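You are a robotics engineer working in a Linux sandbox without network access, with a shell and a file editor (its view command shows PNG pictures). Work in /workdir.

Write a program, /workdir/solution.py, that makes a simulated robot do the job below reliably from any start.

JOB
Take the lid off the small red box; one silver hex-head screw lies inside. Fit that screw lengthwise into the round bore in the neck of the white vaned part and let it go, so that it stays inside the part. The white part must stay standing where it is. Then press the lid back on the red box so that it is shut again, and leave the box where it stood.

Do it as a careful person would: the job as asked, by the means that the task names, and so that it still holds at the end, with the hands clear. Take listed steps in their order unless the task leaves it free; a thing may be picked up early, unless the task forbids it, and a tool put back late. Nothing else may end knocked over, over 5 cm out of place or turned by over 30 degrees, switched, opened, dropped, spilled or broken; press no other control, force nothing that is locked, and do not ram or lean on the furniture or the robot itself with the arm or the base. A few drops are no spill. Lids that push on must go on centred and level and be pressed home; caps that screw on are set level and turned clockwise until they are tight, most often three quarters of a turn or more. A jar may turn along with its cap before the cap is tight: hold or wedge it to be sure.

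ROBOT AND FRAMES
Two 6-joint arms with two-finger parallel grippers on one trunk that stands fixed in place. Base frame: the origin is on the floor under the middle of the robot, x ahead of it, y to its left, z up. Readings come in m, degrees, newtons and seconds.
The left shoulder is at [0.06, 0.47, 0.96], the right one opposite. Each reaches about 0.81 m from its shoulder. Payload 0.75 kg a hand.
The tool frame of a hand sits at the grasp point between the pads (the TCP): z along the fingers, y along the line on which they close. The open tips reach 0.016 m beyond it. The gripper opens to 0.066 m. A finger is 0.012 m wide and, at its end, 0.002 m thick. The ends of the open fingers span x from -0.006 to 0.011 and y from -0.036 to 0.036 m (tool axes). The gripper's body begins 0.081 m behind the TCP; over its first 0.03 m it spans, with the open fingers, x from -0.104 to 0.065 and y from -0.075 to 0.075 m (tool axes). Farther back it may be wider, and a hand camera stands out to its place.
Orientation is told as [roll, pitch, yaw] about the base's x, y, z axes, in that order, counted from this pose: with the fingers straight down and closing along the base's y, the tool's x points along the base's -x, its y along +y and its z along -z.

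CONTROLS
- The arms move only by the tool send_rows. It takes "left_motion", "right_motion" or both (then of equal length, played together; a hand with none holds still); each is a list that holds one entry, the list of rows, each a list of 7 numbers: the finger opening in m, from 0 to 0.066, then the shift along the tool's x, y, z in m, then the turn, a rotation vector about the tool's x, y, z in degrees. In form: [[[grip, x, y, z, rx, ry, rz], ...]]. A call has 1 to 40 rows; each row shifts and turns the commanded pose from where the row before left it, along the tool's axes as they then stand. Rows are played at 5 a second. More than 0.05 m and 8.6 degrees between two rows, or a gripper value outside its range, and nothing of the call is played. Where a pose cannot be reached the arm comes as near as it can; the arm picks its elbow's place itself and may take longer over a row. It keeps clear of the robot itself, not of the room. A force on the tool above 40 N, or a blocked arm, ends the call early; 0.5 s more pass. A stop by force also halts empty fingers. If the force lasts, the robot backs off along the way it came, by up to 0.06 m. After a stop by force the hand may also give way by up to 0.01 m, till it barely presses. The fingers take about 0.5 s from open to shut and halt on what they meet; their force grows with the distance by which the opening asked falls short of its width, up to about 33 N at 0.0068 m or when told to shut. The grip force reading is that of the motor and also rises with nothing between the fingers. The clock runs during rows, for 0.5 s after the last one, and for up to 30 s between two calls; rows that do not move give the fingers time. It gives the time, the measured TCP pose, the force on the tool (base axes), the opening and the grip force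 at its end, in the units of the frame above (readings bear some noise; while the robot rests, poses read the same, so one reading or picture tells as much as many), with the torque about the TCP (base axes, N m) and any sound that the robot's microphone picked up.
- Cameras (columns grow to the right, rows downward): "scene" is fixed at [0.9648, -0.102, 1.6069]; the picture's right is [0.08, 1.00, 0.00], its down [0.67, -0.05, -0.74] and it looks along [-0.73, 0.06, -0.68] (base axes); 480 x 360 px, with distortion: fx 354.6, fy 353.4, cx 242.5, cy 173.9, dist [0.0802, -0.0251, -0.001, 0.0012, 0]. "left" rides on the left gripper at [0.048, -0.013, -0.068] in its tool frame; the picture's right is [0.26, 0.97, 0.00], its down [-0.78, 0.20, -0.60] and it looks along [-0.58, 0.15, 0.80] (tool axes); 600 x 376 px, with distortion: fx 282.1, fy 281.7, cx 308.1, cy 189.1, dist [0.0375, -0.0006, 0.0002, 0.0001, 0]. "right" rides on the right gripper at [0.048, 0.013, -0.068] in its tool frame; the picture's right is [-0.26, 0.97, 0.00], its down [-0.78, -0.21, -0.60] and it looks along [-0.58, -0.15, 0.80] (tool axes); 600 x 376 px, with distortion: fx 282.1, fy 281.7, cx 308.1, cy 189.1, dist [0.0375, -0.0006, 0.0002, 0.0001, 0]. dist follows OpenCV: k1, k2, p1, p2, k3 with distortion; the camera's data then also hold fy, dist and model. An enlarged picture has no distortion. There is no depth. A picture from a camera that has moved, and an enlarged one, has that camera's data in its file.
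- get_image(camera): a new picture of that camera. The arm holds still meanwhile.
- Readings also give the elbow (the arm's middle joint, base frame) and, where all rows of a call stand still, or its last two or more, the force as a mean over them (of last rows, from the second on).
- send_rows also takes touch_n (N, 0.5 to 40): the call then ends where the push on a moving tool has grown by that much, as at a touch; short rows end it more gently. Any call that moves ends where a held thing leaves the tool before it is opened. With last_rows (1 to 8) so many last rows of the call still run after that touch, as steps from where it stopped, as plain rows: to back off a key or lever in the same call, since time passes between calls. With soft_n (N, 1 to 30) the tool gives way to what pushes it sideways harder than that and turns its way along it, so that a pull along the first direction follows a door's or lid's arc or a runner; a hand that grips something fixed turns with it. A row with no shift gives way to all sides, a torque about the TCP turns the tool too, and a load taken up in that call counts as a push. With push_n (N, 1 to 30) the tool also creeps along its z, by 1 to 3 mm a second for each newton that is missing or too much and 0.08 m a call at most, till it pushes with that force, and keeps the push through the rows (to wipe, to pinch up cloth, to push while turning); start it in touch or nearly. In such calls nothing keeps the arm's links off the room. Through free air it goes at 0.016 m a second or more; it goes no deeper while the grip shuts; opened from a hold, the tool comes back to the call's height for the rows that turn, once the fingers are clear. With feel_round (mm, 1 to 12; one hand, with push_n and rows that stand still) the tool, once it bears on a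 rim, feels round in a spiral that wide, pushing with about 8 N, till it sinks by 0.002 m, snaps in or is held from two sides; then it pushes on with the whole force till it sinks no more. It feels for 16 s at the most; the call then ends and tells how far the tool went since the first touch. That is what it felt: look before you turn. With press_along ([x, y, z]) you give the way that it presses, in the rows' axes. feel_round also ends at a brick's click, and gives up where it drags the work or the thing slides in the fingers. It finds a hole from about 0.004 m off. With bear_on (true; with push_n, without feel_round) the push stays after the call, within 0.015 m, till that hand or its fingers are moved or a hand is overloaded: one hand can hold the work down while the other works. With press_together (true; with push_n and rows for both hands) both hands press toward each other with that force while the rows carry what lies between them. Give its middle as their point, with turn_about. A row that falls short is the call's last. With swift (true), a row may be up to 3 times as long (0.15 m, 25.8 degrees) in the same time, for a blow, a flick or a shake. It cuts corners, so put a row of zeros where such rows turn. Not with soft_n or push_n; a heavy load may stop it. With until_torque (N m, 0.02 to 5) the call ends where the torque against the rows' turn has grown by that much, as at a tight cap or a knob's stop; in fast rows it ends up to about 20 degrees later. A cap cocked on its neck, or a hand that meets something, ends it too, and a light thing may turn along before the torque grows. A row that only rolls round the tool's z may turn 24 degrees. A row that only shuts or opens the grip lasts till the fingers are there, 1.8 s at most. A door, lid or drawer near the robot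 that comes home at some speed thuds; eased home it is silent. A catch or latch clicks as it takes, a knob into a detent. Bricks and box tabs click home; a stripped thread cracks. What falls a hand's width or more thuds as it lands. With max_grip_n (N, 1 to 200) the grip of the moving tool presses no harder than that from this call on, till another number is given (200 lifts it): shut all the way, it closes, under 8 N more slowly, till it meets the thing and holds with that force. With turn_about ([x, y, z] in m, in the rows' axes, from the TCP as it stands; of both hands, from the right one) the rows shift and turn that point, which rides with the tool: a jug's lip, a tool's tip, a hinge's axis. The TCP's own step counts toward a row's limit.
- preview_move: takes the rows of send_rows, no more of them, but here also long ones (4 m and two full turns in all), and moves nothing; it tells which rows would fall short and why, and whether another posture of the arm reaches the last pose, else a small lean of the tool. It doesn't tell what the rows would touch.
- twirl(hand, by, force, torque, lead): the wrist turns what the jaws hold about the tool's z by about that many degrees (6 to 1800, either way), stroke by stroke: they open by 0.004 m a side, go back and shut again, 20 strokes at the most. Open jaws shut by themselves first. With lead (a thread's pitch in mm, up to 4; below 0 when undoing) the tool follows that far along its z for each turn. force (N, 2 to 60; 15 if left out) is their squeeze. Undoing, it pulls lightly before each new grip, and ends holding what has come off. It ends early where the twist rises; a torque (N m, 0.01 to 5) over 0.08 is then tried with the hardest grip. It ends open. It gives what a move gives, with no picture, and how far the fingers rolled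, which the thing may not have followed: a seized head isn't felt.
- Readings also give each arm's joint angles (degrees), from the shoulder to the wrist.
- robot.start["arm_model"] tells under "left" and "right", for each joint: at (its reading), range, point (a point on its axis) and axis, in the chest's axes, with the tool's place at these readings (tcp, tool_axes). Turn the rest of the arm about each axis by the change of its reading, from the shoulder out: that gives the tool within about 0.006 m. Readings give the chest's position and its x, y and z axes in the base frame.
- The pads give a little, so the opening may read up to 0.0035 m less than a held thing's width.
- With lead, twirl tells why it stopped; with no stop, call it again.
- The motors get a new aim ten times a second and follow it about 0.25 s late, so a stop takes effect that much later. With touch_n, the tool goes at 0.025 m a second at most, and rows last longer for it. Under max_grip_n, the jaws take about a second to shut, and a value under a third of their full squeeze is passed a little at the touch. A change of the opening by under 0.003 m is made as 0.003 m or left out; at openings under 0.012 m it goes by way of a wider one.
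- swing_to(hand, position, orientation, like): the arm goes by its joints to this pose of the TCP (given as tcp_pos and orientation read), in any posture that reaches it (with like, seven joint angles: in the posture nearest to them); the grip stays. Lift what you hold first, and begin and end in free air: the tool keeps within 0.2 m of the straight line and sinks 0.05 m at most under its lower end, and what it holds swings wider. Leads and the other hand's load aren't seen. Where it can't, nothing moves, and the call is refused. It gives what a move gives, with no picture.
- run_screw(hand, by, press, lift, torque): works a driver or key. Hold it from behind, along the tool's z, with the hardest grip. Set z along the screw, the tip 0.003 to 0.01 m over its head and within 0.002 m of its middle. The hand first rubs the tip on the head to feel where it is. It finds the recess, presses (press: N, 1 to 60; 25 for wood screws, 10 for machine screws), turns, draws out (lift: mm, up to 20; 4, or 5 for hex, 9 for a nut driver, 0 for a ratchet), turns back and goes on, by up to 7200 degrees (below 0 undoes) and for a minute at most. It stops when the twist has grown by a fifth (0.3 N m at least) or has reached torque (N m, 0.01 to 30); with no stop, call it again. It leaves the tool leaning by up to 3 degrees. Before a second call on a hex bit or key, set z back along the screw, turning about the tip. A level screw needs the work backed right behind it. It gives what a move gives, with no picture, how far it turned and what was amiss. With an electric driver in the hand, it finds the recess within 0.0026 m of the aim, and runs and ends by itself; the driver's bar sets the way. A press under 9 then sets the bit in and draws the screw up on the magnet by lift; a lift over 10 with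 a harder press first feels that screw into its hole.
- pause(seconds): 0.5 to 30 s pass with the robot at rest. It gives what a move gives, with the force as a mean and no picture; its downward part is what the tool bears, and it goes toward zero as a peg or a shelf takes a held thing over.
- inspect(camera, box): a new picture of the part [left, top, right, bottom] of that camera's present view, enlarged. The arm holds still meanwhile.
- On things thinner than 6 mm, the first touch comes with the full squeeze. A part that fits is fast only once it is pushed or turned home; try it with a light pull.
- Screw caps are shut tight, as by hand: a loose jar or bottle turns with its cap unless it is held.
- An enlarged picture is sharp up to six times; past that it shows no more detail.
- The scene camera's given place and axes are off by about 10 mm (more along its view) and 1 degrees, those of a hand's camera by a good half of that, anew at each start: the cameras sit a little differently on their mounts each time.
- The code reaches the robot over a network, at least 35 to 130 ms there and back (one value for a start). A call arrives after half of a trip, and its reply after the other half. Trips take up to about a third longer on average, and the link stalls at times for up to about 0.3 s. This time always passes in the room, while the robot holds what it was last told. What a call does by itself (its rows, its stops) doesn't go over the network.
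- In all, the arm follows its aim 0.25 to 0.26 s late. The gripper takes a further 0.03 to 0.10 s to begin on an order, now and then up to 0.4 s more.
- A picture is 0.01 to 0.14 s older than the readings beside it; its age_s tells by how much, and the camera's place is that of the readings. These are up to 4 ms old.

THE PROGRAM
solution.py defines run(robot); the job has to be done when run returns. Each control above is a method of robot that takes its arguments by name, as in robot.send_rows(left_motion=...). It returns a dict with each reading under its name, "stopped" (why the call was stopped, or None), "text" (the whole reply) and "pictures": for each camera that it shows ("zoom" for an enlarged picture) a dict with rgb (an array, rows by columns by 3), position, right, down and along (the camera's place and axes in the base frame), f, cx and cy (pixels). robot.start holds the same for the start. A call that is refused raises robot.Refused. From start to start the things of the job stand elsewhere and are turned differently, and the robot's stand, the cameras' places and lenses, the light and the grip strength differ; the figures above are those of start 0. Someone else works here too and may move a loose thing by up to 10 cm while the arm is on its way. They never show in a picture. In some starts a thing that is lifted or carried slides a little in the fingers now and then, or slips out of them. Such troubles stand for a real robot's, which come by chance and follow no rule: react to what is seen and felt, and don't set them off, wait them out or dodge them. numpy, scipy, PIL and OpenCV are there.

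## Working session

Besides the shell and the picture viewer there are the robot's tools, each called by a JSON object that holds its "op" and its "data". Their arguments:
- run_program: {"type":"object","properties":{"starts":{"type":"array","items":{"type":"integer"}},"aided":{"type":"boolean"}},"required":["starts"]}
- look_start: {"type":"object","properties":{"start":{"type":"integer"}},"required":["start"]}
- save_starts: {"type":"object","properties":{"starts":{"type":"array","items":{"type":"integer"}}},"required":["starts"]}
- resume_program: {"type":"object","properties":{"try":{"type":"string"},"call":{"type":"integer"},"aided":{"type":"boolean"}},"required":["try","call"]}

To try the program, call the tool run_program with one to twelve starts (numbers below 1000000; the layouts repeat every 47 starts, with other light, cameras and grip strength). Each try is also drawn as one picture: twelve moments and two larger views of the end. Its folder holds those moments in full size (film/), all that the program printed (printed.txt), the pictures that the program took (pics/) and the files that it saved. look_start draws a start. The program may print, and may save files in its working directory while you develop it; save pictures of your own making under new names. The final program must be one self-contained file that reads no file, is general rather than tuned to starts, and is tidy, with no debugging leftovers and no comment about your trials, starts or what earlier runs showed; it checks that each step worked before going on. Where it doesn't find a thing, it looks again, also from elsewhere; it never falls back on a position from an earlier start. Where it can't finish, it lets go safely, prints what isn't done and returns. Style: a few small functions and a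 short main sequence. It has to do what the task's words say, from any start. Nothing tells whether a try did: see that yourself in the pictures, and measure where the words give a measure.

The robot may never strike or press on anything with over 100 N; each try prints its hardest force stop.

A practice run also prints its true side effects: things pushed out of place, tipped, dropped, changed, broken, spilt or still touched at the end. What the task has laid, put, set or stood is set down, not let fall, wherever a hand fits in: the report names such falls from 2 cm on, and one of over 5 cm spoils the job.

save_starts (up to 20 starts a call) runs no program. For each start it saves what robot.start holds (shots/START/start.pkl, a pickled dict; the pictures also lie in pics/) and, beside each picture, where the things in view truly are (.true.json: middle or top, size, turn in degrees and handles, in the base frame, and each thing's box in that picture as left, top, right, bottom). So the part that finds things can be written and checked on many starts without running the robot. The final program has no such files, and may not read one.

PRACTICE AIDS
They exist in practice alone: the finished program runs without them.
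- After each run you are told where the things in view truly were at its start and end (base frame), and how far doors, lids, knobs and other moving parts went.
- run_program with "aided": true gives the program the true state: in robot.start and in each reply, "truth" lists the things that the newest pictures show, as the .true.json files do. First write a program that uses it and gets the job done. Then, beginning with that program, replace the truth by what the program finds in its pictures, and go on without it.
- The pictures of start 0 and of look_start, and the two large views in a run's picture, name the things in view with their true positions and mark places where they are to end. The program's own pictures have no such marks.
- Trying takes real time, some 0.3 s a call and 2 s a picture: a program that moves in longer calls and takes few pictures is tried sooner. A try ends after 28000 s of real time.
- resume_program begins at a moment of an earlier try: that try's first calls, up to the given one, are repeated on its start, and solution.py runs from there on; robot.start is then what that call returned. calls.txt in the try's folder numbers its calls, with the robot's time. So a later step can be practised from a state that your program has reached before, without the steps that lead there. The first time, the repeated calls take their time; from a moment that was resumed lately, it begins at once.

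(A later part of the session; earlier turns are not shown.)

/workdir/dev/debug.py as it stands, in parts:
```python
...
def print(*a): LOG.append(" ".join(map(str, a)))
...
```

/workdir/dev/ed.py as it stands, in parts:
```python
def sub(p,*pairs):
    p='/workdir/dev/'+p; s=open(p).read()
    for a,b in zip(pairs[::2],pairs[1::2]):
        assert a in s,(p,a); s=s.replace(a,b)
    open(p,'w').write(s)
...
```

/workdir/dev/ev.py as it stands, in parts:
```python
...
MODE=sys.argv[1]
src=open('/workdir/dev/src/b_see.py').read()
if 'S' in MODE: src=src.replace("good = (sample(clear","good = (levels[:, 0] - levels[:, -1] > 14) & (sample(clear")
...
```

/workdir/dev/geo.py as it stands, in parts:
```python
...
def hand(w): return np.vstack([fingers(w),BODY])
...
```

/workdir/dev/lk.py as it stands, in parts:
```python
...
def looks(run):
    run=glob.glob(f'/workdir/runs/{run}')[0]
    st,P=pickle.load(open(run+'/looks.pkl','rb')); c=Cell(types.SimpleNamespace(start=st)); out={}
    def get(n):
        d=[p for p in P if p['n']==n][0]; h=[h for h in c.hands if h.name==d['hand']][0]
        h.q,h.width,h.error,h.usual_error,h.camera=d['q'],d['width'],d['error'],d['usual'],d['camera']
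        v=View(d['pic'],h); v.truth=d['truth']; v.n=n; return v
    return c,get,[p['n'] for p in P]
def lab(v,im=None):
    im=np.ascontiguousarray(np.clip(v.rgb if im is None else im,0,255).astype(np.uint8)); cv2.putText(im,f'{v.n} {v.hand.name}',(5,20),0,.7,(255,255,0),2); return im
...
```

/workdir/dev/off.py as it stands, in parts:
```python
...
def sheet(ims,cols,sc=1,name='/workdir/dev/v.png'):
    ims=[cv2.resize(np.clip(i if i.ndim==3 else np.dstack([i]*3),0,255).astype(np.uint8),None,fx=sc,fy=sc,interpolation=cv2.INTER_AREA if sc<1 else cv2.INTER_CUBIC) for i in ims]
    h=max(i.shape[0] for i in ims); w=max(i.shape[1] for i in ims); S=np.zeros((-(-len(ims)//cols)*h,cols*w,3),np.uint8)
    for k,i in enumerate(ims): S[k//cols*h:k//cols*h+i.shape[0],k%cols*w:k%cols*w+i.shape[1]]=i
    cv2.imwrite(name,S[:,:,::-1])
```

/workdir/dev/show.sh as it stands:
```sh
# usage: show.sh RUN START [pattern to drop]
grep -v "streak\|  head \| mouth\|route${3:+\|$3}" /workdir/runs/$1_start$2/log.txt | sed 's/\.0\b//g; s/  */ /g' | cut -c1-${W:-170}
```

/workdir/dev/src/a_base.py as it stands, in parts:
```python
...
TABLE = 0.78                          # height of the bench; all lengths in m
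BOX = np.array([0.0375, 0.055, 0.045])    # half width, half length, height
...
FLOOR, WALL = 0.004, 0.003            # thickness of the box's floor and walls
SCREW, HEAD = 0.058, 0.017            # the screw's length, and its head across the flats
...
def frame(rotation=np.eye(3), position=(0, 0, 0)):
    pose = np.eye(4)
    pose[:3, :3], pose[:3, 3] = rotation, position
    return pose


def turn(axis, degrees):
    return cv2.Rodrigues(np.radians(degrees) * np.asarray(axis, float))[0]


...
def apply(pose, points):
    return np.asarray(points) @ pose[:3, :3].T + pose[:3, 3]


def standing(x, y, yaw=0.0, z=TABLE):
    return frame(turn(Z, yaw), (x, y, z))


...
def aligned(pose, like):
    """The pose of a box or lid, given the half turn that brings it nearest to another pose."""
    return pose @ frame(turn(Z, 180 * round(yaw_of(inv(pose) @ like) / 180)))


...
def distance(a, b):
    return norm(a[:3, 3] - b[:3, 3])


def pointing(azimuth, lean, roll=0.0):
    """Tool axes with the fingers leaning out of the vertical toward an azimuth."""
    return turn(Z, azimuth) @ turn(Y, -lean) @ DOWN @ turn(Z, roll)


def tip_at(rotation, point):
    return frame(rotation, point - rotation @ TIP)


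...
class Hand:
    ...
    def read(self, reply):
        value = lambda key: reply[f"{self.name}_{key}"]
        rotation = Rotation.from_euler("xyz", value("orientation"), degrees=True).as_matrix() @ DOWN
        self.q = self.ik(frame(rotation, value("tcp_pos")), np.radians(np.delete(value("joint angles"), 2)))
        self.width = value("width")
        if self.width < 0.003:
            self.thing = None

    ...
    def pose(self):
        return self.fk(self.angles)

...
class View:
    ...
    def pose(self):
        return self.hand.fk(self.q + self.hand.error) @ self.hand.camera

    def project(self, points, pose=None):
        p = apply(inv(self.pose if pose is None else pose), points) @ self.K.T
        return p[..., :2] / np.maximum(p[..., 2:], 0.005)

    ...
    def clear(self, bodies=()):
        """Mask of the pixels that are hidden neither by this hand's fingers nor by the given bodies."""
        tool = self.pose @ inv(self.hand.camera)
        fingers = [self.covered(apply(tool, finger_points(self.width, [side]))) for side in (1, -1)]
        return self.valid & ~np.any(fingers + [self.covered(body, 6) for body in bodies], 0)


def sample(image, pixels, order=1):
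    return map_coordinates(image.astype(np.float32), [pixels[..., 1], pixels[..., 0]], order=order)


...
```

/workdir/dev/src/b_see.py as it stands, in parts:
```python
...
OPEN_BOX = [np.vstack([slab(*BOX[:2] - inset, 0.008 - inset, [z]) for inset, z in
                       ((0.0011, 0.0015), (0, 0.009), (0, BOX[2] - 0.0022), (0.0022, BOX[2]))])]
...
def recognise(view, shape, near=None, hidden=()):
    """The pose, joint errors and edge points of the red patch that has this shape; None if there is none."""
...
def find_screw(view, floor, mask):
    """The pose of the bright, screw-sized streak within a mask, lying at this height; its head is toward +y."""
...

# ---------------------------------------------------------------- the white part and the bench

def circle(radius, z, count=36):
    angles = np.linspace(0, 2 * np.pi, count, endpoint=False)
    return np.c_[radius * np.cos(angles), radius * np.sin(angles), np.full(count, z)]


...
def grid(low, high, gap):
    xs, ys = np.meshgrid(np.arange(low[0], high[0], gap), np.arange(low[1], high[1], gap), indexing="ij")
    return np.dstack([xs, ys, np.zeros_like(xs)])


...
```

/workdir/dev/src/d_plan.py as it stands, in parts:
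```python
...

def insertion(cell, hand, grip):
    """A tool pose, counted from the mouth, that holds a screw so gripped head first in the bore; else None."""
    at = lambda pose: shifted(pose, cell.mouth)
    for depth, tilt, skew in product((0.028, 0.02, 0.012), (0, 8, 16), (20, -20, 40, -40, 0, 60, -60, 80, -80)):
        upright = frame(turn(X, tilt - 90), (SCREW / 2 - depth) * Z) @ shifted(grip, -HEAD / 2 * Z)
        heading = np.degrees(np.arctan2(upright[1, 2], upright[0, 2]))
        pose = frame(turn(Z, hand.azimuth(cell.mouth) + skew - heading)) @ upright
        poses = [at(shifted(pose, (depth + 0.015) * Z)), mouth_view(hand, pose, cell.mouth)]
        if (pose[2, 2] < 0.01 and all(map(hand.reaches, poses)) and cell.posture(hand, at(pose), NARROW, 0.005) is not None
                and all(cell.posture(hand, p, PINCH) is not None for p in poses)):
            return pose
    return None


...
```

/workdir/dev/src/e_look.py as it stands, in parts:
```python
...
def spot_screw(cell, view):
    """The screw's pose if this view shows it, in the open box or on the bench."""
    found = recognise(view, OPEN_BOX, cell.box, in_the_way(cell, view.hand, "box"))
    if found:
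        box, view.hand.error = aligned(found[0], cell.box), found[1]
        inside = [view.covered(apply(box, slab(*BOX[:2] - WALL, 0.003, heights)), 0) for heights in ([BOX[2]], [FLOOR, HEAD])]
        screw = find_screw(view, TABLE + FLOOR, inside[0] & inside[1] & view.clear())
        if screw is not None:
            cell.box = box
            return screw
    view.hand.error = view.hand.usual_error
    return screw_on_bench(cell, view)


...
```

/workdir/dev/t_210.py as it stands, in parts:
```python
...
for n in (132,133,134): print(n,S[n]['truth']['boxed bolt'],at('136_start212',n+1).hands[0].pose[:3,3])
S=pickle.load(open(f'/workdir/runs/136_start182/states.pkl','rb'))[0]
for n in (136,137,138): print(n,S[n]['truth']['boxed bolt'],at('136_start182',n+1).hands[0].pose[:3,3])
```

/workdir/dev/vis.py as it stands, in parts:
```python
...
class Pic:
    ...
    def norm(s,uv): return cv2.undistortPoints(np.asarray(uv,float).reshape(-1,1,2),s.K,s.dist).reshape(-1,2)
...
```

```bash
cd /workdir && cat dev/src/c_room.py; cat dev/at.py dev/lk.py dev/build.sh dev/x_drop.py
```

```text
# ---------------------------------------------------------------- keeping clear

def shell(low, high, gap=0.012):
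    """Points over the faces of a block."""
    axes = [np.linspace(a, b, int((b - a) / gap) + 2) for a, b in zip(low, high)]
    points = np.array(list(product(*axes)))
    return points[(np.isclose(points, low) | np.isclose(points, high)).any(1)]


def finger_points(width, sides=(1, -1)):
    z, knots = np.arange(0.016, -0.076, -0.005), [-0.075, -0.047, -0.03, -0.01, 0.016]
    xs = [np.interp(z, knots, v) for v in ([-0.02, -0.03, -0.021, -0.012, -0.003], [0.02, 0.03, 0.021, 0.014, 0.008])]
    ys = [np.interp(z, knots, v) + width / 2 for v in ([0.007, 0.006, 0.004, 0.002, 0], [0.027, 0.027, 0.022, 0.013, 0.002])]
    return np.vstack([np.c_[x, side * y, z] for x, y, side in product(xs, ys, sides)])


GRIPPER = np.vstack([shell([-0.02, -0.075, -0.098], [0.02, 0.075, -0.075]),
                     shell([-0.105, -0.025, -0.137], [-0.058, 0.025, -0.093]),
                     shell([0.042, -0.03, -0.092], [0.065, 0.03, -0.062]),
                     shell([-0.038, -0.033, -0.23], [0.033, 0.033, -0.09], 0.018)])


FIXTURES = np.array([[[0.51, 0.12, 1.17], [9, 9, 9]],       # blocks of the room to keep out of: the scanner's leads,
                     [[0.57, 0.02, 1.05], [9, 9, 9]],       # the scanner,
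                     [[0.42, -9, 0], [9, -0.40, 9]],        # the side wall of the booth,
                     [[-9, -9, 0], [0.2, 9, 0.83]]])        # and the robot's own stand
LID_BLOCK = np.array([LID[0], LID[1], HANDLE[2]])
POINTS = {"lid": shell(LID * [-1, -1, 0], LID, 0.02), None: np.zeros((0, 3)),
          "screw": shell([-HEAD / 2, -SCREW / 2, 0.002], [HEAD / 2, SCREW / 2, HEAD], 0.02)}
FOREARM = np.array([[radius * c, radius * s, along] for radius, (c, s, _), along in product([0.04], circle(1, 0, 8), np.arange(0, 0.25, 0.03))])


@cache
def tool_points(width):
    return np.vstack([finger_points(width), GRIPPER])


def body(hand, q, width=None):
    """Points over an arm from the forearm to the fingertips."""
    points, axes = hand.pivots(q)
    across = np.cross(axes[2], axes[3])
    forearm = frame(np.c_[axes[2], across, axes[3] * np.sign(axes[3] @ (points[2] - points[4]))], points[4])
    return np.vstack([apply(hand.fk(q), tool_points(hand.grip if width is None else width)), apply(forearm, FOREARM)])


def outside(excess):
    """Signed distance from a solid, given how far each point lies beyond each of its faces."""
    return norm(np.maximum(excess, 0), axis=1) + np.minimum(excess.max(1), 0)


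def from_block(points, pose, size):
    p = apply(inv(pose), points)
    return outside(np.c_[np.abs(p[:, :2]) - size[:2], p[:, 2] - size[2], -p[:, 2]]).min()


def from_part(points, mouth):
    """Clearance from the white part: a wide foot and a narrow neck."""
    return min(outside(np.c_[norm(points[:, :2] - mouth[:2], axis=1) - radius, points[:, 2] - mouth[2] + below]).min()
               for radius, below in ((FOOT, 0.09), (NECK + 0.003, 0)))


class Cell:
    """The two hands, and what is known of the things on the bench."""

    def __init__(self, robot):
        self.robot, self.hands = robot, [Hand(name, robot.start, self.call) for name in ("left", "right")]
        self.box = self.lid = self.screw = self.mouth = self.home = self.free = self.tall = None
        self.shut, self.fitted, self.stirred, self.caution = True, False, False, 1
        self.brightest, self.dice = overview(robot.start["pictures"]["scene"]), np.random.default_rng(0)

    def call(self, control, **arguments):
        """Use one of the robot's controls; keep the readings, and note when the lid is heard to pop or snap."""
        try:
            reply = getattr(self.robot, control)(**arguments)
        except self.robot.Refused as refusal:
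            raise Trouble(refusal) from None
        for hand in self.hands:
            if f"{hand.name}_tcp_pos" in reply:
                hand.read(reply)
        for sound in re.findall(r"pop|snap", "".join(re.findall(r"heard:.*", reply["text"]))):
            self.shut = sound == "snap"
        return reply

    def glance(self):
        """Whether the scene camera shows something white round the white part where it has never shown any."""
        light = overview(self.call("get_image", camera="scene")["pictures"]["scene"])
        near = norm(BENCH[..., :2] - self.mouth[:2], axis=2) < 0.16
        fresh = near & (light > 1.4 * self.brightest + 10) & (light > 0.6 * np.percentile(self.brightest[near], 98))
        self.brightest = np.maximum(self.brightest, light)
        fresh.sum() > 3 and note("    glance", fresh.sum(), state()[-32:])  # dbg
        return fresh.sum() > 30

    def holding(self, thing):
        return next((hand for hand in self.hands if hand.thing == thing), None)

    @property
    def covered(self):
        """Whether the lid is on the box, be it shut or loose."""
        return self.shut or (self.lid is None and self.holding("lid") is None)

    def nearest_first(self, pose):
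        return sorted(self.hands, key=lambda hand: norm(hand.points[1] - pose[:3, 3]))

    def other(self, hand):
        return self.hands[hand is self.hands[0]]

    def beside(self, hand, q=None):
        """A function that gives the clearance of points from the other arm, as it stands or at a posture."""
        other = self.other(hand)
        tree = cKDTree(body(other, other.angles if q is None else q))
        return lambda points: tree.query(points, distance_upper_bound=0.06)[0].min() - 0.008

    def gap(self, points):
        """Clearance from the bench, the things that stand on it (but for the red ones) and what hangs over it."""
        above = points[:, 2] - PART_TOP
        gaps = [(points[:, 2] - TABLE).min() + 0.008] + [np.maximum(low - points, points - high).max(1).min() for low, high in FIXTURES]
        if self.tall is None:
            return min(*gaps, above.min())
        return min(*gaps, np.maximum(lookup(self.tall, points), above).min(), from_part(points, self.mouth))

    def red_gap(self, points):
        blocks = (self.box, LID_BLOCK + BOX[2] * Z if self.covered else BOX), (self.lid, LID_BLOCK)
        return min([from_block(points, pose, size) for pose, size in blocks if pose is not None], default=1)

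    def room_for(self, points, margin, part_margin):
        """Whether the bench is bare under these points."""
        return lookup(self.free, points).min() > margin and from_part(points, self.mouth) > part_margin

    def posture(self, hand, pose, width, margin=0.015, tips=True, beside=None):
        """Joint angles for a pose, if it is in reach with a bent wrist and clear of things; else None."""
        margin *= self.caution
        q = hand.posture(pose) if hand.reaches(pose) and self.gap(apply(pose, GRIPPER[::3])) > margin else None
        if q is None or abs(q[4]) < 0.25:
            return None
        points = body(hand, q, width)
        points = points if tips else points[norm(points - pose[:3, 3], axis=1) > 0.045]
        return q if min(self.gap(points), (beside or self.beside(hand))(points)) > margin else None


def home(hand):
    return frame(DOWN, (0.27, 0.36 * hand.side, 1.12))


def nearest(ways, q):
    return min(ways, key=lambda way: norm(way[-1] - q))


def route(start, goal, free, sprout):
    """Postures that lead from start to goal in straight, free pieces; trees of ways sprout from both ends till they meet."""
    clear = lambda a, b: all(map(free, joint_steps(a, b, 0.07)))
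    trees, out, back = ([[start]], [[goal]]), [start], [goal]
    for attempt in range(500):
        if out and clear(out[-1], back[-1]):
            way, postures = out + back[::-1], [start]
            while len(way) > 1:
                way = way[next(i for i in range(len(way) - 1, 0, -1) if i == 1 or clear(way[0], way[i])):]
                postures.append(way[0])
            return postures[1:]
        out, (way, q) = None, sprout(trees[attempt % 2])
        if free(q) and clear(way[-1], q):
            trees[attempt % 2].append(way + [q])
            out, back = (nearest(tree, q) for tree in trees)
    return None


def stages(hand, way):
    return [q for a, b in zip([hand.angles] + way, way) for q in joint_steps(a, b, 0.12)]


def exposure(cell, hand, way):
    """How far and how high a way carries the hand's load; it counts more where no bare bench is under it."""
    places = np.array([(hand.fk(q) @ hand.hold)[:3, 3] for q in stages(hand, way)])
    return (places[:, 2] - TABLE + 3 * np.maximum(0.06 - lookup(cell.free, places), 0)).sum()


def way_to(cell, hand, goal):
    """The postures by which a hand gets to a posture without meeting anything; None if there are none."""
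    if goal is None:
        return None
    beside, dice = cell.beside(hand), cell.dice
    span = np.array([hand.angles, goal, hand.posture(home(hand))])
    low, high = np.maximum(span.min(0) - 0.35, hand.limits[:, 0] + 0.15), np.minimum(span.max(0) + 0.25, hand.limits[:, 1] - 0.15)

    def gap(q):
        points = np.vstack([body(hand, q), apply(hand.fk(q), hand.load)])
        return min(cell.gap(points), cell.red_gap(points), beside(points))

    def sprout(ways):
        """A new posture on from one of the ways: toward a random one, or with the hand drawn up and back."""
        lure = dice.uniform(low, high)
        way = nearest(ways, lure)
        if dice.random() < 0.5:
            return way, way[-1] + (lure - way[-1]) * min(1, dice.uniform(0.2, 0.9) / norm(lure - way[-1]))
        pose = shifted(hand.fk(way[-1]), dice.normal([-0.02, 0, 0.025], 0.025))
        return way, np.clip(hand.ik(pose, way[-1]), np.maximum(low, way[-1] - 0.5), np.minimum(high, way[-1] + 0.5))

    ends = [(hand.angles, gap(hand.angles)), (goal, max(gap(goal), 0.004))]
    free = lambda margin, q: gap(q) > min(margin, *(room - 0.003 + 0.025 * norm(q - end) for end, room in ends))
    for margin in 0.026, 0.02, 0.014:
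        ways = list(takewhile(bool, (route(hand.angles, goal, partial(free, margin), sprout) for _ in range(8 if hand.thing else 1))))
        if ways:
            return min(ways, key=partial(exposure, cell, hand)) if hand.thing else ways[0]
    return None


def follow(cell, hand, way):
    """Swing along a way; low beside the white part go by short stages, and see after each that it has not been moved."""
    path = stages(hand, way)
    while path:
        start, count = apply(hand.pose, GRIPPER), 1
        for q in path[1:]:
            points = np.vstack([body(hand, q), apply(hand.fk(q), hand.load)])
            low, step = points[points[:, 2] < PART_TOP + 0.025], apply(hand.fk(q), GRIPPER) - start
            if cell.mouth is not None and len(low) and step[:, 2].min() < 0.01 and norm(step, axis=1).max() > 0.045 and from_part(low, cell.mouth) < 0.11:
                break
            count += 1
        hand.swing(path[:count])
        path = path[count:]
        if path and cell.glance():
            cell.stirred = True
            raise Trouble("something has moved beside the white part")


def travel(cell, hand, pose):
    way = way_to(cell, hand, hand.posture(pose))
    if way is None:
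        raise Trouble(f"the {hand.name} hand has no clear way")
    len(way) > 1 and note("    route", hand.name, len(way))  # dbg
    follow(cell, hand, way)


def park(cell, hand):
    hand.error = hand.usual_error
    if distance(hand.pose, home(hand)) > 0.04:
        travel(cell, hand, home(hand))
    hand.jaws(hand.grip if hand.thing else OPEN)


def view_pose(hand, rotation, target, length, laden=False):
    """The pose from which the camera sees a target at this distance: between the open fingers, or past a load."""
    ray = turn(X, 15 * hand.side) @ turn(Y, -14) @ Z if laden else turn(Y, -21) @ Z
    return frame(rotation, target - rotation @ (hand.camera[:3, 3] * [1, laden, 1] + length * ray))


def outlooks(cell, hand, target, lengths, height=TABLE):
    """Clear postures that keep the hand above a height and show a target, each with the camera's place."""
    found = []
    for azimuth, lean, roll in product((-30, 0, 30), (0, 20, 40, 55), (-50, 0, 50, -130, 130)):
        for length in lengths:
            pose = view_pose(hand, pointing(hand.azimuth(target) + azimuth, lean, roll), target, length, bool(hand.thing))
            if hand.reaches(pose) and apply(pose, np.vstack([TIP, GRIPPER]))[:, 2].min() > height + 0.03:
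                q = cell.posture(hand, pose, hand.grip, 0.03)
                if q is not None and cell.red_gap(body(hand, q)) > 0.03:
                    found.append((q, (pose @ hand.camera)[:3, 3]))
                    break
    return found
def note(*a): pass
exec(open('/workdir/dev/off.py').read())
def at(run,n):
    run=glob.glob(f'/workdir/runs/{run}')[0]
    st,P=pickle.load(open(run+'/looks.pkl','rb')); S,free,tall=pickle.load(open(run+'/states.pkl','rb'))
    c=Cell(types.SimpleNamespace(start=st)); c.free,c.tall=free,tall; s=S[n]
    c.box,c.lid,c.mouth,c.shut,c.home=s['box'],s['lid'],s['mouth'],s['shut'],s['home']
    for h,d in zip(c.hands,s['hands']):
        for k,v in d.items(): setattr(h,k,v)
    return c
def gaps(c,h,q):
    p=np.vstack([body(h,q),apply(h.fk(q),h.load)]); above=p[:,2]-PART_TOP
    return dict(bench=(p[:,2]-TABLE).min()+.008,fix=[round(np.maximum(l-p,p-u).max(1).min(),3) for l,u in FIXTURES],tall=np.maximum(lookup(c.tall,p),above).min(),part=from_part(p,c.mouth),red=c.red_gap(p),other=c.beside(h)(p))
def show(d): return {k:(round(float(v),3) if np.isscalar(v) else [float(x) for x in v]) for k,v in d.items()}
def note(*a): print(*a)
exec(open('/workdir/dev/off.py').read())
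def looks(run):
    run=glob.glob(f'/workdir/runs/{run}')[0]
    st,P=pickle.load(open(run+'/looks.pkl','rb')); c=Cell(types.SimpleNamespace(start=st)); out={}
    def get(n):
        d=[p for p in P if p['n']==n][0]; h=[h for h in c.hands if h.name==d['hand']][0]
        h.q,h.width,h.error,h.usual_error,h.camera=d['q'],d['width'],d['error'],d['usual'],d['camera']
        v=View(d['pic'],h); v.truth=d['truth']; v.n=n; return v
    return c,get,[p['n'] for p in P]
def lab(v,im=None):
    im=np.ascontiguousarray(np.clip(v.rgb if im is None else im,0,255).astype(np.uint8)); cv2.putText(im,f'{v.n} {v.hand.name}',(5,20),0,.7,(255,255,0),2); return im
if __name__=='__main__':
    c,get,ns=looks(sys.argv[1]); print(ns)
    sel=[n for n in ns if int(sys.argv[2])<=n<=int(sys.argv[3])]
    sheet([lab(get(n)) for n in sel],3,float(sys.argv[4]) if len(sys.argv)>4 else .75)
cd /workdir
if [ "$1" = final ]; then cat dev/src/[a-s]_*.py | grep -v '# dbg$' > solution.py; else cat dev/src/[a-s]_*.py dev/debug.py $2 > solution.py; fi
python3 -c "import ast;ast.parse(open('solution.py').read())"; wc -l solution.py
def _run(robot):
    robot = watch(robot); cell = Cell(robot); dice = np.random.default_rng(int(abs(robot.start["left_tcp_pos"][0])*1e5))
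    persist(cell, survey); persist(cell, take_lid_off)
    def take(cell):
        cell.holding("screw") or take_screw(cell)
    def drop(cell):
        hand = cell.holding("screw")
        for _ in range(300):
            yaw = dice.choice([0, 90, 180, 270, dice.uniform(0, 360), dice.uniform(0, 360)]) + dice.normal() * 6
            p = standing(dice.uniform(-.026, .026), dice.uniform(-.044, .044), yaw, BOX[2] + 0.004)
            pts = apply(p, POINTS["screw"]); gap = (BOX[:2] - WALL - np.abs(pts[:, :2])).min()
            goal = cell.box @ p @ inv(hand.hold)
            if 0.001 < gap < 0.004 and cell.posture(hand, goal, NARROW) is not None and cell.posture(hand, shifted(goal, .03 * Z), NARROW) is not None: break
        else: raise Trouble("no drop")
        note("DROP", p[:2, 3] * 1e3, round(yaw))
        travel(cell, hand, shifted(goal, .03 * Z)); hand.move(goal, trim=1); let_go(hand, NARROW); park(cell, hand)
    for k in range(4):
        if not persist(cell, take, 4): break
        if not persist(cell, drop, 1): break
```

```bash
cd /workdir && cat dev/off.py; cat dev/debug.py; cat dev/scr.py; W=170 bash dev/show.sh 136 182 | sed -n 1,200p | cut -c1-200 | head -80
```

```text
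import pickle,glob,sys,types,time
import numpy as np
np.set_printoptions(precision=2,suppress=True,linewidth=200)
for f in sorted(glob.glob('/workdir/dev/src/[a-s]_*.py')): exec(compile(open(f).read(),f,'exec'))
def load(run):
    st,D,LG=pickle.load(open(f'/workdir/runs/{run}/data.pkl','rb')); rb=types.SimpleNamespace(start=st)
    H={n:Hand(n,st,None) for n in('left','right')}; V=[]
    for d in D:
        h=H[d['hand']]; h.q=d['q']; h.width=d['width']; v=View(d['pic'],h); v.tag=d['tag']; v.truth={}
        for t in d['truth']: v.truth.setdefault(t['name'],[]).append(np.array(t['centre']))
        V.append(v)
    return H,V,LG
RUNS=[f'021_start{s}' for s in(0,1,3,5,10,17,21,27,33,42,43)]
def sheet(ims,cols,sc=1,name='/workdir/dev/v.png'):
    ims=[cv2.resize(np.clip(i if i.ndim==3 else np.dstack([i]*3),0,255).astype(np.uint8),None,fx=sc,fy=sc,interpolation=cv2.INTER_AREA if sc<1 else cv2.INTER_CUBIC) for i in ims]
    h=max(i.shape[0] for i in ims); w=max(i.shape[1] for i in ims); S=np.zeros((-(-len(ims)//cols)*h,cols*w,3),np.uint8)
    for k,i in enumerate(ims): S[k//cols*h:k//cols*h+i.shape[0],k%cols*w:k%cols*w+i.shape[1]]=i
    cv2.imwrite(name,S[:,:,::-1])


import time, pickle
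np.set_printoptions(precision=1, suppress=True, linewidth=220)
class Watch:
    def __init__(s, robot):
        s.robot, s.start, s.Refused, s.truth, s.t, s.n, s.pics = robot, robot.start, robot.Refused, {}, 0, 0, []
        s.states = {}; s.take(robot.start)
    def take(s, r):
        s.t = r.get("time_s", s.t)
        for k in s.truth: s.truth[k]["old"] = "~"
        for t in r.get("truth", []) or []: s.truth[t["name"]] = dict(t, old="")
        for l in r["text"].splitlines():
            if not l.startswith(("left_", "right_", "chest", "time_s", "truth", "arm_model")) and s.n and "picture" not in l and "joints allow" not in l and "so far" not in l and l != "taken": print("   TEXT", s.n, l[:260])
    def __getattr__(s, k):
        def f(**a):
            before = cell_state(); r = getattr(s.robot, k)(**a); s.n += 1; s.take(r); s.states[s.n] = dict(before, call=k, force=[r.get(h + "_contact_force") for h in ("left", "right")], truth={k: dict(v) for k, v in s.truth.items()}); return r
        return f
def watch(robot):
    global W
    W = Watch(robot); return W
import builtins
LOG = []
def print(*a): LOG.append(" ".join(map(str, a)))
def note(*a): print("%3d" % W.n, *a)
_init = Cell.__init__
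def _keep(self, robot):
    global CELL_; _init(self, robot); CELL_ = self
Cell.__init__ = _keep
def cell_state():
    c = CELL_
    return dict(box=c.box, lid=c.lid, mouth=c.mouth, shut=c.shut, home=c.home, hands=[dict(q=h.q, error=h.error, usual_error=h.usual_error, camera=h.camera, thing=h.thing, hold=h.hold, width=h.width, grip=h.grip) for h in c.hands])
def state():
    out = []
    for k, n in (("parts box", "B"), ("parts box lid", "L"), ("boxed bolt", "S"), ("calibration master", "W")):
        t = W.truth.get(k)
        if t: out.append("%s%s(%.1f %.1f %.1f y%d t%d)" % (n, t["old"], *(np.array(t["centre"]) * 1e3), t["yaw"], t["tilt"]))
    return " ".join(out)
def off_truth(name, pose):
    t = W.truth.get({"box": "parts box", "lid": "parts box lid"}[name])
    return t and ("off", (pose[:2, 3] - t["centre"][:2]) * 1e3)
def snapshot(cell, hand=None):
    if W.truth: W.get_image(camera=hand.name if hand else "scene")
_look = Hand.look
def _logged(self):
    p = self.call("get_image", camera=self.name)["pictures"][self.name]
    W.pics.append(dict(n=W.n, hand=self.name, pic=p, q=self.q, width=self.width, error=self.error, usual=self.usual_error, camera=self.camera, truth={k: dict(v) for k, v in W.truth.items()}))
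    return View(p, self)
Hand.look = _logged
_run = run
def run(robot):
    t = time.process_time()
    try: _run(robot)
    finally:
        print("cpu", round(time.process_time() - t), "sim", W.t, "calls", W.n)
        pickle.dump((dict(robot.start), W.pics), open("looks.pkl", "wb"))
        pickle.dump((W.states, CELL_.free, CELL_.tall), open("states.pkl", "wb"))
        open("log.txt", "w").write("\n".join(LOG) + "\n")
        builtins.print("\n".join(l[:110] for l in LOG if not l.lstrip()[:1].isdigit() and "TEXT" not in l), "|", state())
def true_offset(box):
    b, l = W.truth.get("parts box"), W.truth.get("parts box lid")
    return b and l and ("true", (box[:3, :3].T @ (np.array(l["centre"]) - b["centre"]))[:2] * 1e3, l["yaw"] - b["yaw"], l["tilt"])
# dataset of screw sightings: the view, the streak's pose and the truth
def note(*a): pass
exec(open('/workdir/dev/lk.py').read().split("if __name__")[0].replace('def note(*a): print(*a)',''))
import re
D=[]
_hs=head_sign
def head_sign(view,light,screw):
    global LAST; LAST.append((screw,light>-1)); return _hs(view,light,screw)
for run in sorted(glob.glob('/workdir/runs/1[012][0-9]_start*')+glob.glob('/workdir/runs/1[3-9][0-9]_start*')):
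    try: c,get,ns=looks(run.split('/')[-1]); log=open(run+'/log.txt').read()
    except Exception as e: continue
    for m in re.finditer(r'^ *(\d+) screw (True|False)',log,re.M):
        n=int(m[1])
        if n not in ns: continue
        v=get(n); t=v.truth
        if 'boxed bolt' not in t: continue
        b,s=t['parts box'],t['boxed bolt']; LAST=[]
        c.box=standing(*b['centre'][:2],b['yaw']+90); c.lid=None; c.mouth=np.r_[t['calibration master']['centre'][:2],PART_TOP]; c.shut=False
        c.free=np.ones(BENCH.shape[:2])
        o=c.other(v.hand); o.q=o.posture(home(o))
        try: f=spot_screw(c,v)
        except Exception as e: print(run,n,e); continue
        if f is None: print(run[-14:],n,'none'); continue
        mid,us=min(LAST,key=lambda l:distance(l[0],f))
        true=standing(*s['centre'][:2],s['yaw']+90,f[2,3])
        if m[2]=='True': true=aligned(c.box,standing(0,0,b['yaw']+90))@inv(standing(*b['centre'][:2],b['yaw']+90))@true
        D.append(dict(run=run.split('/')[-1],n=n,rgb=v.rgb.astype(np.uint8),K=v.K,cam=v.pose,mid=mid,usable=us,found=f,true=true,box=c.box if m[2]=='True' else None))
pickle.dump(D,open('/tmp/scr.pkl','wb')); print(len(D))
for d in D:
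    e=inv(d['true'])@d['found']
    if abs(yaw_of(e))>10 or norm(e[:2,3])>.005: print(d['run'],d['n'],d['box'] is not None,e[:2,3]*1e3,round(yaw_of(e)))
 44 calibrated 7 0.83 [-2.6 -0. 0.1 6.4 0.6 5. ] [ 0.1 0.4 -0.2 -1.5 -0.5 4.1]
 44 done survey B(430 52 802 y-90 t0) L~(430 52 835 y-90 t0) W(353 188 860 y97 t0)
 44 plan left [ 34.7 46.3 90.4 -79.2 -52.4 135.8] 70 0
 58 located box left [-3.1 0. ] 0 [-0. -0.3 -0.1 0.4 0.1 0. ] ('off', array([ 2.8, -1.9]))
 64 gripped lid 0.049 B(432 53 803 y-90 t0) L(432 53 835 y-90 t0) W(353 188 860 y97 t0)
 67 located box right [4.2 3.9] 0.7 [ 0. 0.7 -0.1 0.2 -0.7 -2. ] ('off', array([4., 0.]))
 73 pry from B(436 56 811 y-90 t1) L(436 56 844 y-90 t1) W(353 188 860 y97 t0)
 74 pry 5 0 4 [ 3.1 0.6 -5.1] B(438 57 811 y-90 t1) L(437 57 844 y-90 t1) W(353 
 TEXT 75 heard: pop
 75 pry 8 0 4 [12.8 5.5 -2. ] B(439 67 802 y-91 t0) L(436 56 844 y-90 t1) W(353 
 75 drawing back B(439 67 802 y-91 t0) L(436 56 844 y-90 t1) W(353 
 77 drawn back B(439 67 802 y-91 t0) L(435 56 845 y-90 t1) W(353 
 79 settled [ 2.1 -0.2 12. ] B(439 67 802 y-91 t0) L(435 54 848 y-90 t1) W(353 
 80 lifted B(439 67 802 y-91 t0) L(434 53 874 y-90 t1) W(353 188 860 y97 t0)
 86 glance 12 t0) W(353 188 860 y97 t0)
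103 laid lid [ 40. 160.] B(439 67 802 y-91 t0) L(477 224 790 y-89 t0) S(439 81 793 y-90 t0) W(353 188 860 y97 t0)
106 done take_lid_off B(439 67 802 y-91 t0) L(478 224 790 y-89 t0) S(439 81 793 y-90 t0) W(353 188 860 y97 t0)
115 screw True [-0.8 14.3] 0.9 B(439 67 802 y-91 t0) L(478 224 790 y-89 t0) S(439 81 793 y-90 t0) W(353 188 860 y97 t0)
129 located box left [7.2 1.1] -0.4 [ 0.1 -0.1 -0.3 -0.8 -1.2 -0. ] ('off', array([12.3, -3.9]))
134 at screw left [ 0.1 -12. 17. ] [ -0.7 0. -57. ] [-0.5 0.3 0.1] B(439 67 802 y-91 t0) L(478 224 790 y-89 t0) S(439 81 793 y-90 t0) W(353 188 860 y97 t0)
136 gripped screw 0.0085 B(439 67 802 y-91 t0) L(478 224 790 y-89 t0) S(440 81 793 y-90 t1) W(353 188 860 y97 t0)
 TEXT 138 stopped in row 1 (left hand): the held thing left the tool; the commanded pose is now the measured one
fit_screw: stopped in row 1 (left hand): the held thing left the tool; the commanded pose is now the measured one
138 B(439 67 802 y-91 t0) L(478 224 790 y-89 t0) S(445 88 812 y107 t94) W(353 188 860 y97 t0)
143 done clear_hands B(439 67 802 y-91 t0) L(478 224 790 y-89 t0) S(445 88 812 y107 t94) W(353 188 860 y97 t0)
192 glance 11 t94) W(353 188 860 y97 t0)
fit_screw: the screw is not to be seen
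234 B(439 67 802 y-91 t0) L(478 224 790 y-89 t0) S(445 88 812 y107 t94) W(353 188 860 y97 t0)
236 done clear_hands B(439 67 802 y-91 t0) L(478 224 790 y-89 t0) S(445 88 812 y107 t94) W(353 188 860 y97 t0)
fit_screw: the screw is not to be seen
322 B(439 67 802 y-91 t0) L(478 224 790 y-89 t0) S(445 88 812 y107 t94) W(353 188 860 y97 t0)
324 done clear_hands B(439 67 802 y-91 t0) L(478 224 790 y-89 t0) S(445 88 812 y107 t94) W(353 188 860 y97 t0)
fit_screw: the screw is not to be seen
410 B(439 67 802 y-91 t0) L(478 224 790 y-89 t0) S(445 88 812 y107 t94) W(353 188 860 y97 t0)
412 done clear_hands B(439 67 802 y-91 t0) L(478 224 790 y-89 t0) S(445 88 812 y107 t94) W(353 188 860 y97 t0)
fit_screw: the screw is not to be seen
498 B(439 67 802 y-91 t0) L(478 224 790 y-89 t0) S(445 88 812 y107 t94) W(353 188 860 y97 t0)
500 done clear_hands B(439 67 802 y-91 t0) L(478 224 790 y-89 t0) S(445 88 812 y107 t94) W(353 188 860 y97 t0)
fit_screw: the screw is not to be seen
592 B(439 67 802 y-91 t0) L(478 224 790 y-89 t0) S(445 88 812 y107 t94) W(353 188 860 y97 t0)
594 done clear_hands B(439 67 802 y-91 t0) L(478 224 790 y-89 t0) S(445 88 812 y107 t94) W(353 188 860 y97 t0)
fit_screw: the screw is not to be seen
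681 B(439 67 802 y-91 t0) L(478 224 790 y-89 t0) S(445 88 812 y107 t94) W(353 188 860 y97 t0)
683 done clear_hands B(439 67 802 y-91 t0) L(478 224 790 y-89 t0) S(445 88 812 y107 t94) W(353 188 860 y97 t0)
Not done: fit_screw
683 shutting left 0
695 located box left [-11. 2.1] 0.1 [-0.1 -0.2 -0.1 0.7 0.1 0. ] ('off', array([ 1.3, -1.8]))
715 located lid left [ 1.5 -1. ] 0.3 [ 0. -0.3 -0.1 0.5 -0. 0. ] ('off', array([ 1., -3.]))
722 gripped lid 0.049 B(439 67 802 y-91 t0) L(476 225 790 y-89 t0) S(445 88 812 y107 t94) W(353 188 860 y97 t0)
726 held lid [ 0.7 0.2 -9.8] [0. 0.4 0.2] [0.1 0.1 0.2]
729 landed [ 0.9 -4.1 11.1] B(440 67 802 y-91 t0) L(439 63 850 y-90 t9) S(449 86
732 pressed 14 [-3. -3.6 8.8] B(440 67 802 y-91 t0) L(436 64 848 y-90 t12) S(448 8
735 rim [13.1 -0.6] -1.4 [ -3.7 2.3 -11.2] [-1.7 12. -1.5] 120 0.52 ('true', array([-5., -3.]), 1, 13)
737 rim [23.8 -6.6] 0.2 [ 4. 6.3 -14.3] [-3.4 -0.3 -2.6] 124 1.03 ('true', array([-5., -4.]), 1, 13)
740 rim [-5.5 -1.4] 0.5 [-5.9 -1.2 1.2] [-0. -0. 0.] 78 0.56 ('true', array([-5., -4.]), 1, 13)
744 landed [ 2. -1.8 9.8] B(440 67 802 y-91 t0) L(443 63 849 y-90 t13) S(452 8
747 pressed 14 [-2.1 -0.1 7.9] B(441 67 802 y-91 t0) L(439 64 848 y-90 t16) S(451 8
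751 rim [28.9 -0.4] 1.8 [ 6.2 -0.6 -12.3] [-0.1 2.7 -0.6] 115 1.24 ('true', array([-3., -2.]), 1, 16)
753 rim [40.4 26.1] -0.6 [-4.6 -1.8 -1.5] [0.2 1.1 0.3] 123 0.84 ('true', array([-3., -2.]), 1, 16)
757 landed [-1. 0.8 -5. ] B(441 67 802 y-91 t0) L(396 40 835 y-89 t16) S(452 8
760 pressed 14 [ -6.6 2. -11.8] B(441 67 802 y-91 t0) L(391 41 829 y-90 t28) S(452 8
764 rim [-1.3 21. ] 0.1 [-48.1 -2.9 -0.3] [ 0. -0.2 0.9] 143 1.2 ('true', array([-47., -27.]), 1, 29)
767 rim [-8.1 0.3] -0.4 [ -7.3 2.6 -26.9] [-0.1 -0. -0.1] 98 1.54 ('true', array([-47., -28.]), 1, 29)
770 rim [-38.5 -29.4] 10.2 [-48.3 -32. -0. ] [ 0. -0. -0.2] 112 0.46 ('true', array([-47., -28.]), 1, 29)
773 rim [89.1 -0. ] -0 [ 38.4 6.5 -31.8] [ 6.1 -10.5 6.7] 95 1.35 ('true', array([-47., -28.]), 1, 29)
782 rim [0. 0.] 0 [-13. -0.2 0.1] [-0. 0. -1.3] 60 0.3 ('true', array([-47., -28.]), 1, 29)
782 rim [0. 0.] 0 [-11.3 -11.7 -0.1] [-0. 0. -0.1] 115 0.26 ('true', array([-47., -28.]), 1, 29)
786 landed [-0.9 0.9 -5. ] B(441 67 802 y-91 t0) L(394 40 837 y-90 t30) S(452 8
789 pressed 14 [ -7.8 6.5 -20.1] B(450 69 802 y-89 t0) L(386 46 821 y-91 t29) S(460 8
793 rim [-1.1 0.7] -0 [-61.6 -20. -1.1] [-0.2 0.1 -0.7] 88 1.43 ('true', array([-64.9, -22.4]), -2, 29)
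796 rim [ 26.3 -14.1] 0.4 [ -0.9 -5.5 -16.7] [0. 0. 0.3] 86 5.14 ('true', array([-64.9, -22.4]), -2, 29)
799 rim [-55.2 -30.6] 12.9 [-62. -35.3 -0.1] [ 0. 0. -0.7] 121 0.31 ('true', array([-64.9, -22.4]), -2, 29)
803 rim [-28.4 2.9] -3.3 [ -1. -9.5 -17.2] [0.1 0.1 1. ] 108 2.03 ('true', array([-64.9, -22.4]), -2, 29)
812 rim [0. 0.] 0 [-4.1 -7. 0.1] [-0. 0. -1.3] 56 0.31 ('true', array([-63.9, -22.4]), -2, 29)
812 rim [0. 0.] 0 [ -2.4 -14.8 0. ] [-0.1 0.1 0.1] 121 1.06 ('true', array([-63.9, -22.4]), -2, 29)
817 rim [0. 0.] 0 [ -3.7 -10.9 0.1] [-0. 0. -0.1] 78 0.57 ('true', array([-63.9, -22.4]), -2, 29)
821 landed [-3.4 -0. -3.5] B(450 69 802 y-89 t0) L(382 47 838 y-90 t30) S(461 8
824 pressed 14 [ -9.8 7.1 -23.6] B(450 69 802 y-89 t0) L(375 55 818 y-90 t28) S(461 8
827 rim [-14.1 33.6] 15.5 [-71.7 61. -26.1] [ 0.6 0.1 25.9] 103 3.53 ('true', array([-75.9, -14.7]), -1, 28)
829 rim [ 31.6 -21.3] 1 [ 3.4 5.5 -21.4] [-0. 0. 0.2] 92 5.46 ('true', array([-75.9, -14.7]), -1, 28)
```

```bash
cd /workdir && cat > dev/upr.py <<'EOF'
def note(*a): pass
exec(open('/workdir/dev/lk.py').read().split("if __name__")[0].replace('def note(*a): print(*a)',''))
import re
def scores(view, box):
    light = np.log(cv2.GaussianBlur(view.rgb.min(2), (0, 0), 0.8) + 20)
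    reach = BOX[:2] - WALL - 0.006
    places = apply(box, grid(-reach, reach, 0.001).reshape(-1, 1, 3) + FLOOR * Z)
    ring = lambda radius, z, q=50: np.percentile(sample(light, view.project(places + circle(radius, z, 12))), q, axis=1)
    tip = ring(0.003, SCREW, 25) - ring(0.0075, SCREW)
    head = ring(0.007, 0.0064) - ring(0.013, 0.0064)
    s = np.minimum(tip, head); i = s.argmax()
    return places[i,0], s[i], tip[i], head[i]
def trial(run, sel=None, show=False):
    c,get,ns=looks(run); ims=[]
    for n in ns:
        if sel and not sel[0]<=n<=sel[1]: continue
        v=get(n); t=v.truth
        if 'boxed bolt' not in t: continue
        b,s,l=t['parts box'],t['boxed bolt'],t['parts box lid']
        if norm(np.subtract(b['centre'],l['centre'])[:2])<.09: continue
        box=standing(*b['centre'][:2],b['yaw']+90)
        px=v.project(box[:3,3][None])[0]
        if not(40<px[0]<560 and 40<px[1]<336): continue
        f=recognise(v,OPEN_BOX,box)
        if not f: continue
        v.hand.error=f[1]; fb=aligned(f[0],box)
        p,sc,tip,head=scores(v,fb)
        tr=apply(fb@inv(box),np.array(s['centre']))
        OUT.append((run,n,s['tilt'],sc,(p-tr)[:2]*1e3))
        if show:
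            print(run,n,s['tilt'],round(sc,2),round(tip,2),round(head,2),(p-tr)[:2]*1e3,round(norm(v.pose[:3,3]-p),2))
            im=lab(v); 
            for q in v.project(np.vstack([p+circle(.005,SCREW,12),p+circle(.0085,.0064,12)])): cv2.circle(im,tuple(q.astype(int)),0,(0,255,0),-1)
            x,y=px.astype(int); ims.append(cv2.copyMakeBorder(im,90,90,90,90,0)[y:y+160,x+10:x+170])
    return ims
OUT=[]
if sys.argv[1]=='pos':
    ims=trial('136_start182',(143,345),True); sheet(ims[:12],4,1.8)
else:
    for run in sorted(glob.glob('/workdir/runs/13[4-6]_start*')):
        r=run.split('/')[-1]
        if r=='136_start182': continue
        trial(r)
    OUT.sort(key=lambda o:-o[3]); print(len(OUT)); [print(o) for o in OUT[:12]]
EOF
python3 dev/upr.py pos; time python3 dev/upr.py neg
```

```text
136_start182 151 94 0.47 0.89 0.47 [-1.13 -3.1 ] 0.22
136_start182 172 94 0.68 1.8 0.68 [-1.14 -4.1 ] 0.23
136_start182 194 94 0.19 0.19 0.27 [-12.12  -3.13] 0.36
136_start182 198 94 0.39 0.43 0.39 [-34.13  -8.12] 0.42
136_start182 200 94 0.02 0.02 0.02 [-31.06 -23.19] 0.43
136_start182 222 94 0.35 0.41 0.35 [-4.16 -0.99] 0.43
136_start182 224 94 0.3 0.31 0.3 [-2.12 -1.12] 0.43
136_start182 226 94 0.4 0.41 0.4 [-6.15  1.83] 0.47
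136_start182 229 94 0.47 0.63 0.47 [-3.17 -3.06] 0.43
136_start182 246 94 0.42 0.42 0.47 [-23.   -59.15] 0.21
136_start182 260 94 0.6 1.7 0.6 [-1.14 -3.1 ] 0.22
136_start182 282 94 0.21 0.21 0.29 [-12.15  -3.05] 0.36
136_start182 286 94 0.31 0.53 0.31 [-4.13 -1.12] 0.43
136_start182 310 94 0.38 0.41 0.38 [-3.19 -2.01] 0.43
136_start182 312 94 0.27 0.44 0.27 [-4.14  0.85] 0.43
136_start182 317 94 0.42 0.52 0.42 [-3.15 -2.08] 0.43
136_start182 332 94 0.42 0.8 0.42 [-1.13 -3.1 ] 0.22
184
('136_start213', 171, 0, np.float32(0.62180996), array([-14.58,  14.68]))
('135_start188', 108, 0, np.float32(0.5687809), array([-4.57, 23.05]))
('134_start182', 119, 0, np.float32(0.5471158), array([21.03, 27.78]))
('135_start190', 113, 60, np.float32(0.5411477), array([31.39, 26.39]))
('134_start177', 116, 60, np.float32(0.50625944), array([-14.25,  19.41]))
('134_start176', 102, 0, np.float32(0.44663858), array([-8.94, 20.62]))
('135_start195', 139, 0, np.float32(0.4383645), array([-9.  , 22.87]))
('134_start187', 120, 0, np.float32(0.4058168), array([-13.19,  18.52]))
('136_start216', 100, 0, np.float32(0.38876486), array([-5.64, 26.97]))
('135_start189', 125, 0, np.float32(0.38803434), array([ 0.41, 20.76]))
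('136_start214', 116, 0, np.float32(0.38652325), array([-10.46,  20.47]))
('134_start182', 159, 94, np.float32(0.38515472), array([  58.58, -141.94]))
real	1m2.985s
user	1m3.036s
sys	0m1.386s
```

View /workdir/dev/v.png

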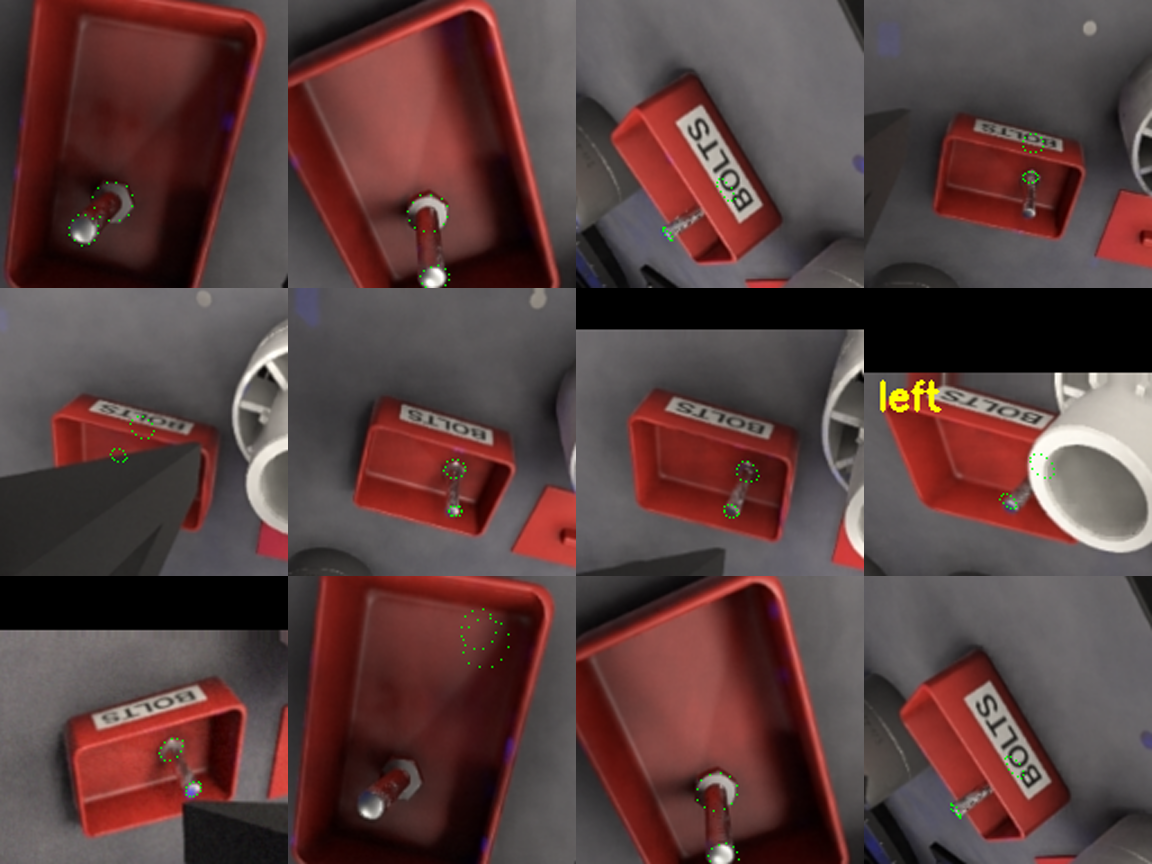

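```bash
cd /workdir && cp -r dev/src dev/src_bak10 && cat dev/ed.py && cd dev && python3 - <<'EOF'
exec(open('/workdir/dev/ed.py').read())
sub('src/b_see.py','''

# ---------------------------------------------------------------- the white part and the bench
''','''

def find_upright_screw(view, box, opening):
    """The pose of a screw that stands on its head in the box, if a close view shows a bright tip over a bright ring."""
    light, reach = np.log(cv2.GaussianBlur(view.rgb.min(2), (0, 0), 0.8) + 20), BOX[:2] - WALL - 0.006
    places = apply(box, grid(-reach, reach, 0.001).reshape(-1, 1, 3) + FLOOR * Z)
    ring = lambda image, radius, z, share=50: np.percentile(sample(image, view.project(places + circle(radius, z, 12))), share, axis=1)
    score = np.minimum(ring(light, 0.003, SCREW, 25) - ring(light, 0.0075, SCREW), ring(light, 0.007, 0.0064) - ring(light, 0.013, 0.0064))
    score *= ring(opening, 0.007, 0.0064) * ring(view.clear(), 0.0075, SCREW, 25)
    note("   upright", round(score.max(), 2))  # dbg
    if score.max() < 0.33 or distance(view.pose, box) > 0.32:
        return None
    return frame(box[:3, :3] @ turn(X, -90), places[score.argmax(), 0] + SCREW / 2 * Z) @ frame(position=-HEAD / 2 * Z)


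# ---------------------------------------------------------------- the white part and the bench
''')
sub('src/e_look.py','''        screw = find_screw(view, TABLE + FLOOR, inside[0] & inside[1] & view.clear())
''','''        screw = find_screw(view, TABLE + FLOOR, inside[0] & inside[1] & view.clear())
        screw = find_upright_screw(view, box, inside[0] & view.clear()) if screw is None else screw
''')
sub('src/d_plan.py','''def insertion(cell''','''def tip_grips():
    """Ways to pinch an upright screw just under its tip, as tool poses in its frame."""
    for lean, yaw in product((15, 30), range(0, 360, 30)):
        for roll in 0, 180:
            yield frame(position=HEAD / 2 * Z) @ frame(turn(X, 90)) @ tip_at(pointing(yaw, lean, roll), 0.012 * Z + 0.008 * pointing(yaw, lean)[:, 2] - 0.008 * Z)


def insertion(cell''')
EOF
```

```text
def sub(p,*pairs):
    p='/workdir/dev/'+p; s=open(p).read()
    for a,b in zip(pairs[::2],pairs[1::2]):
        assert a in s,(p,a); s=s.replace(a,b)
    open(p,'w').write(s)
def cut(p,a,b,new):
    p='/workdir/dev/'+p; s=open(p).read(); i=s.index(a); j=s.index(b,i) if b else len(s)
    open(p,'w').write(s[:i]+new+s[j:])
```

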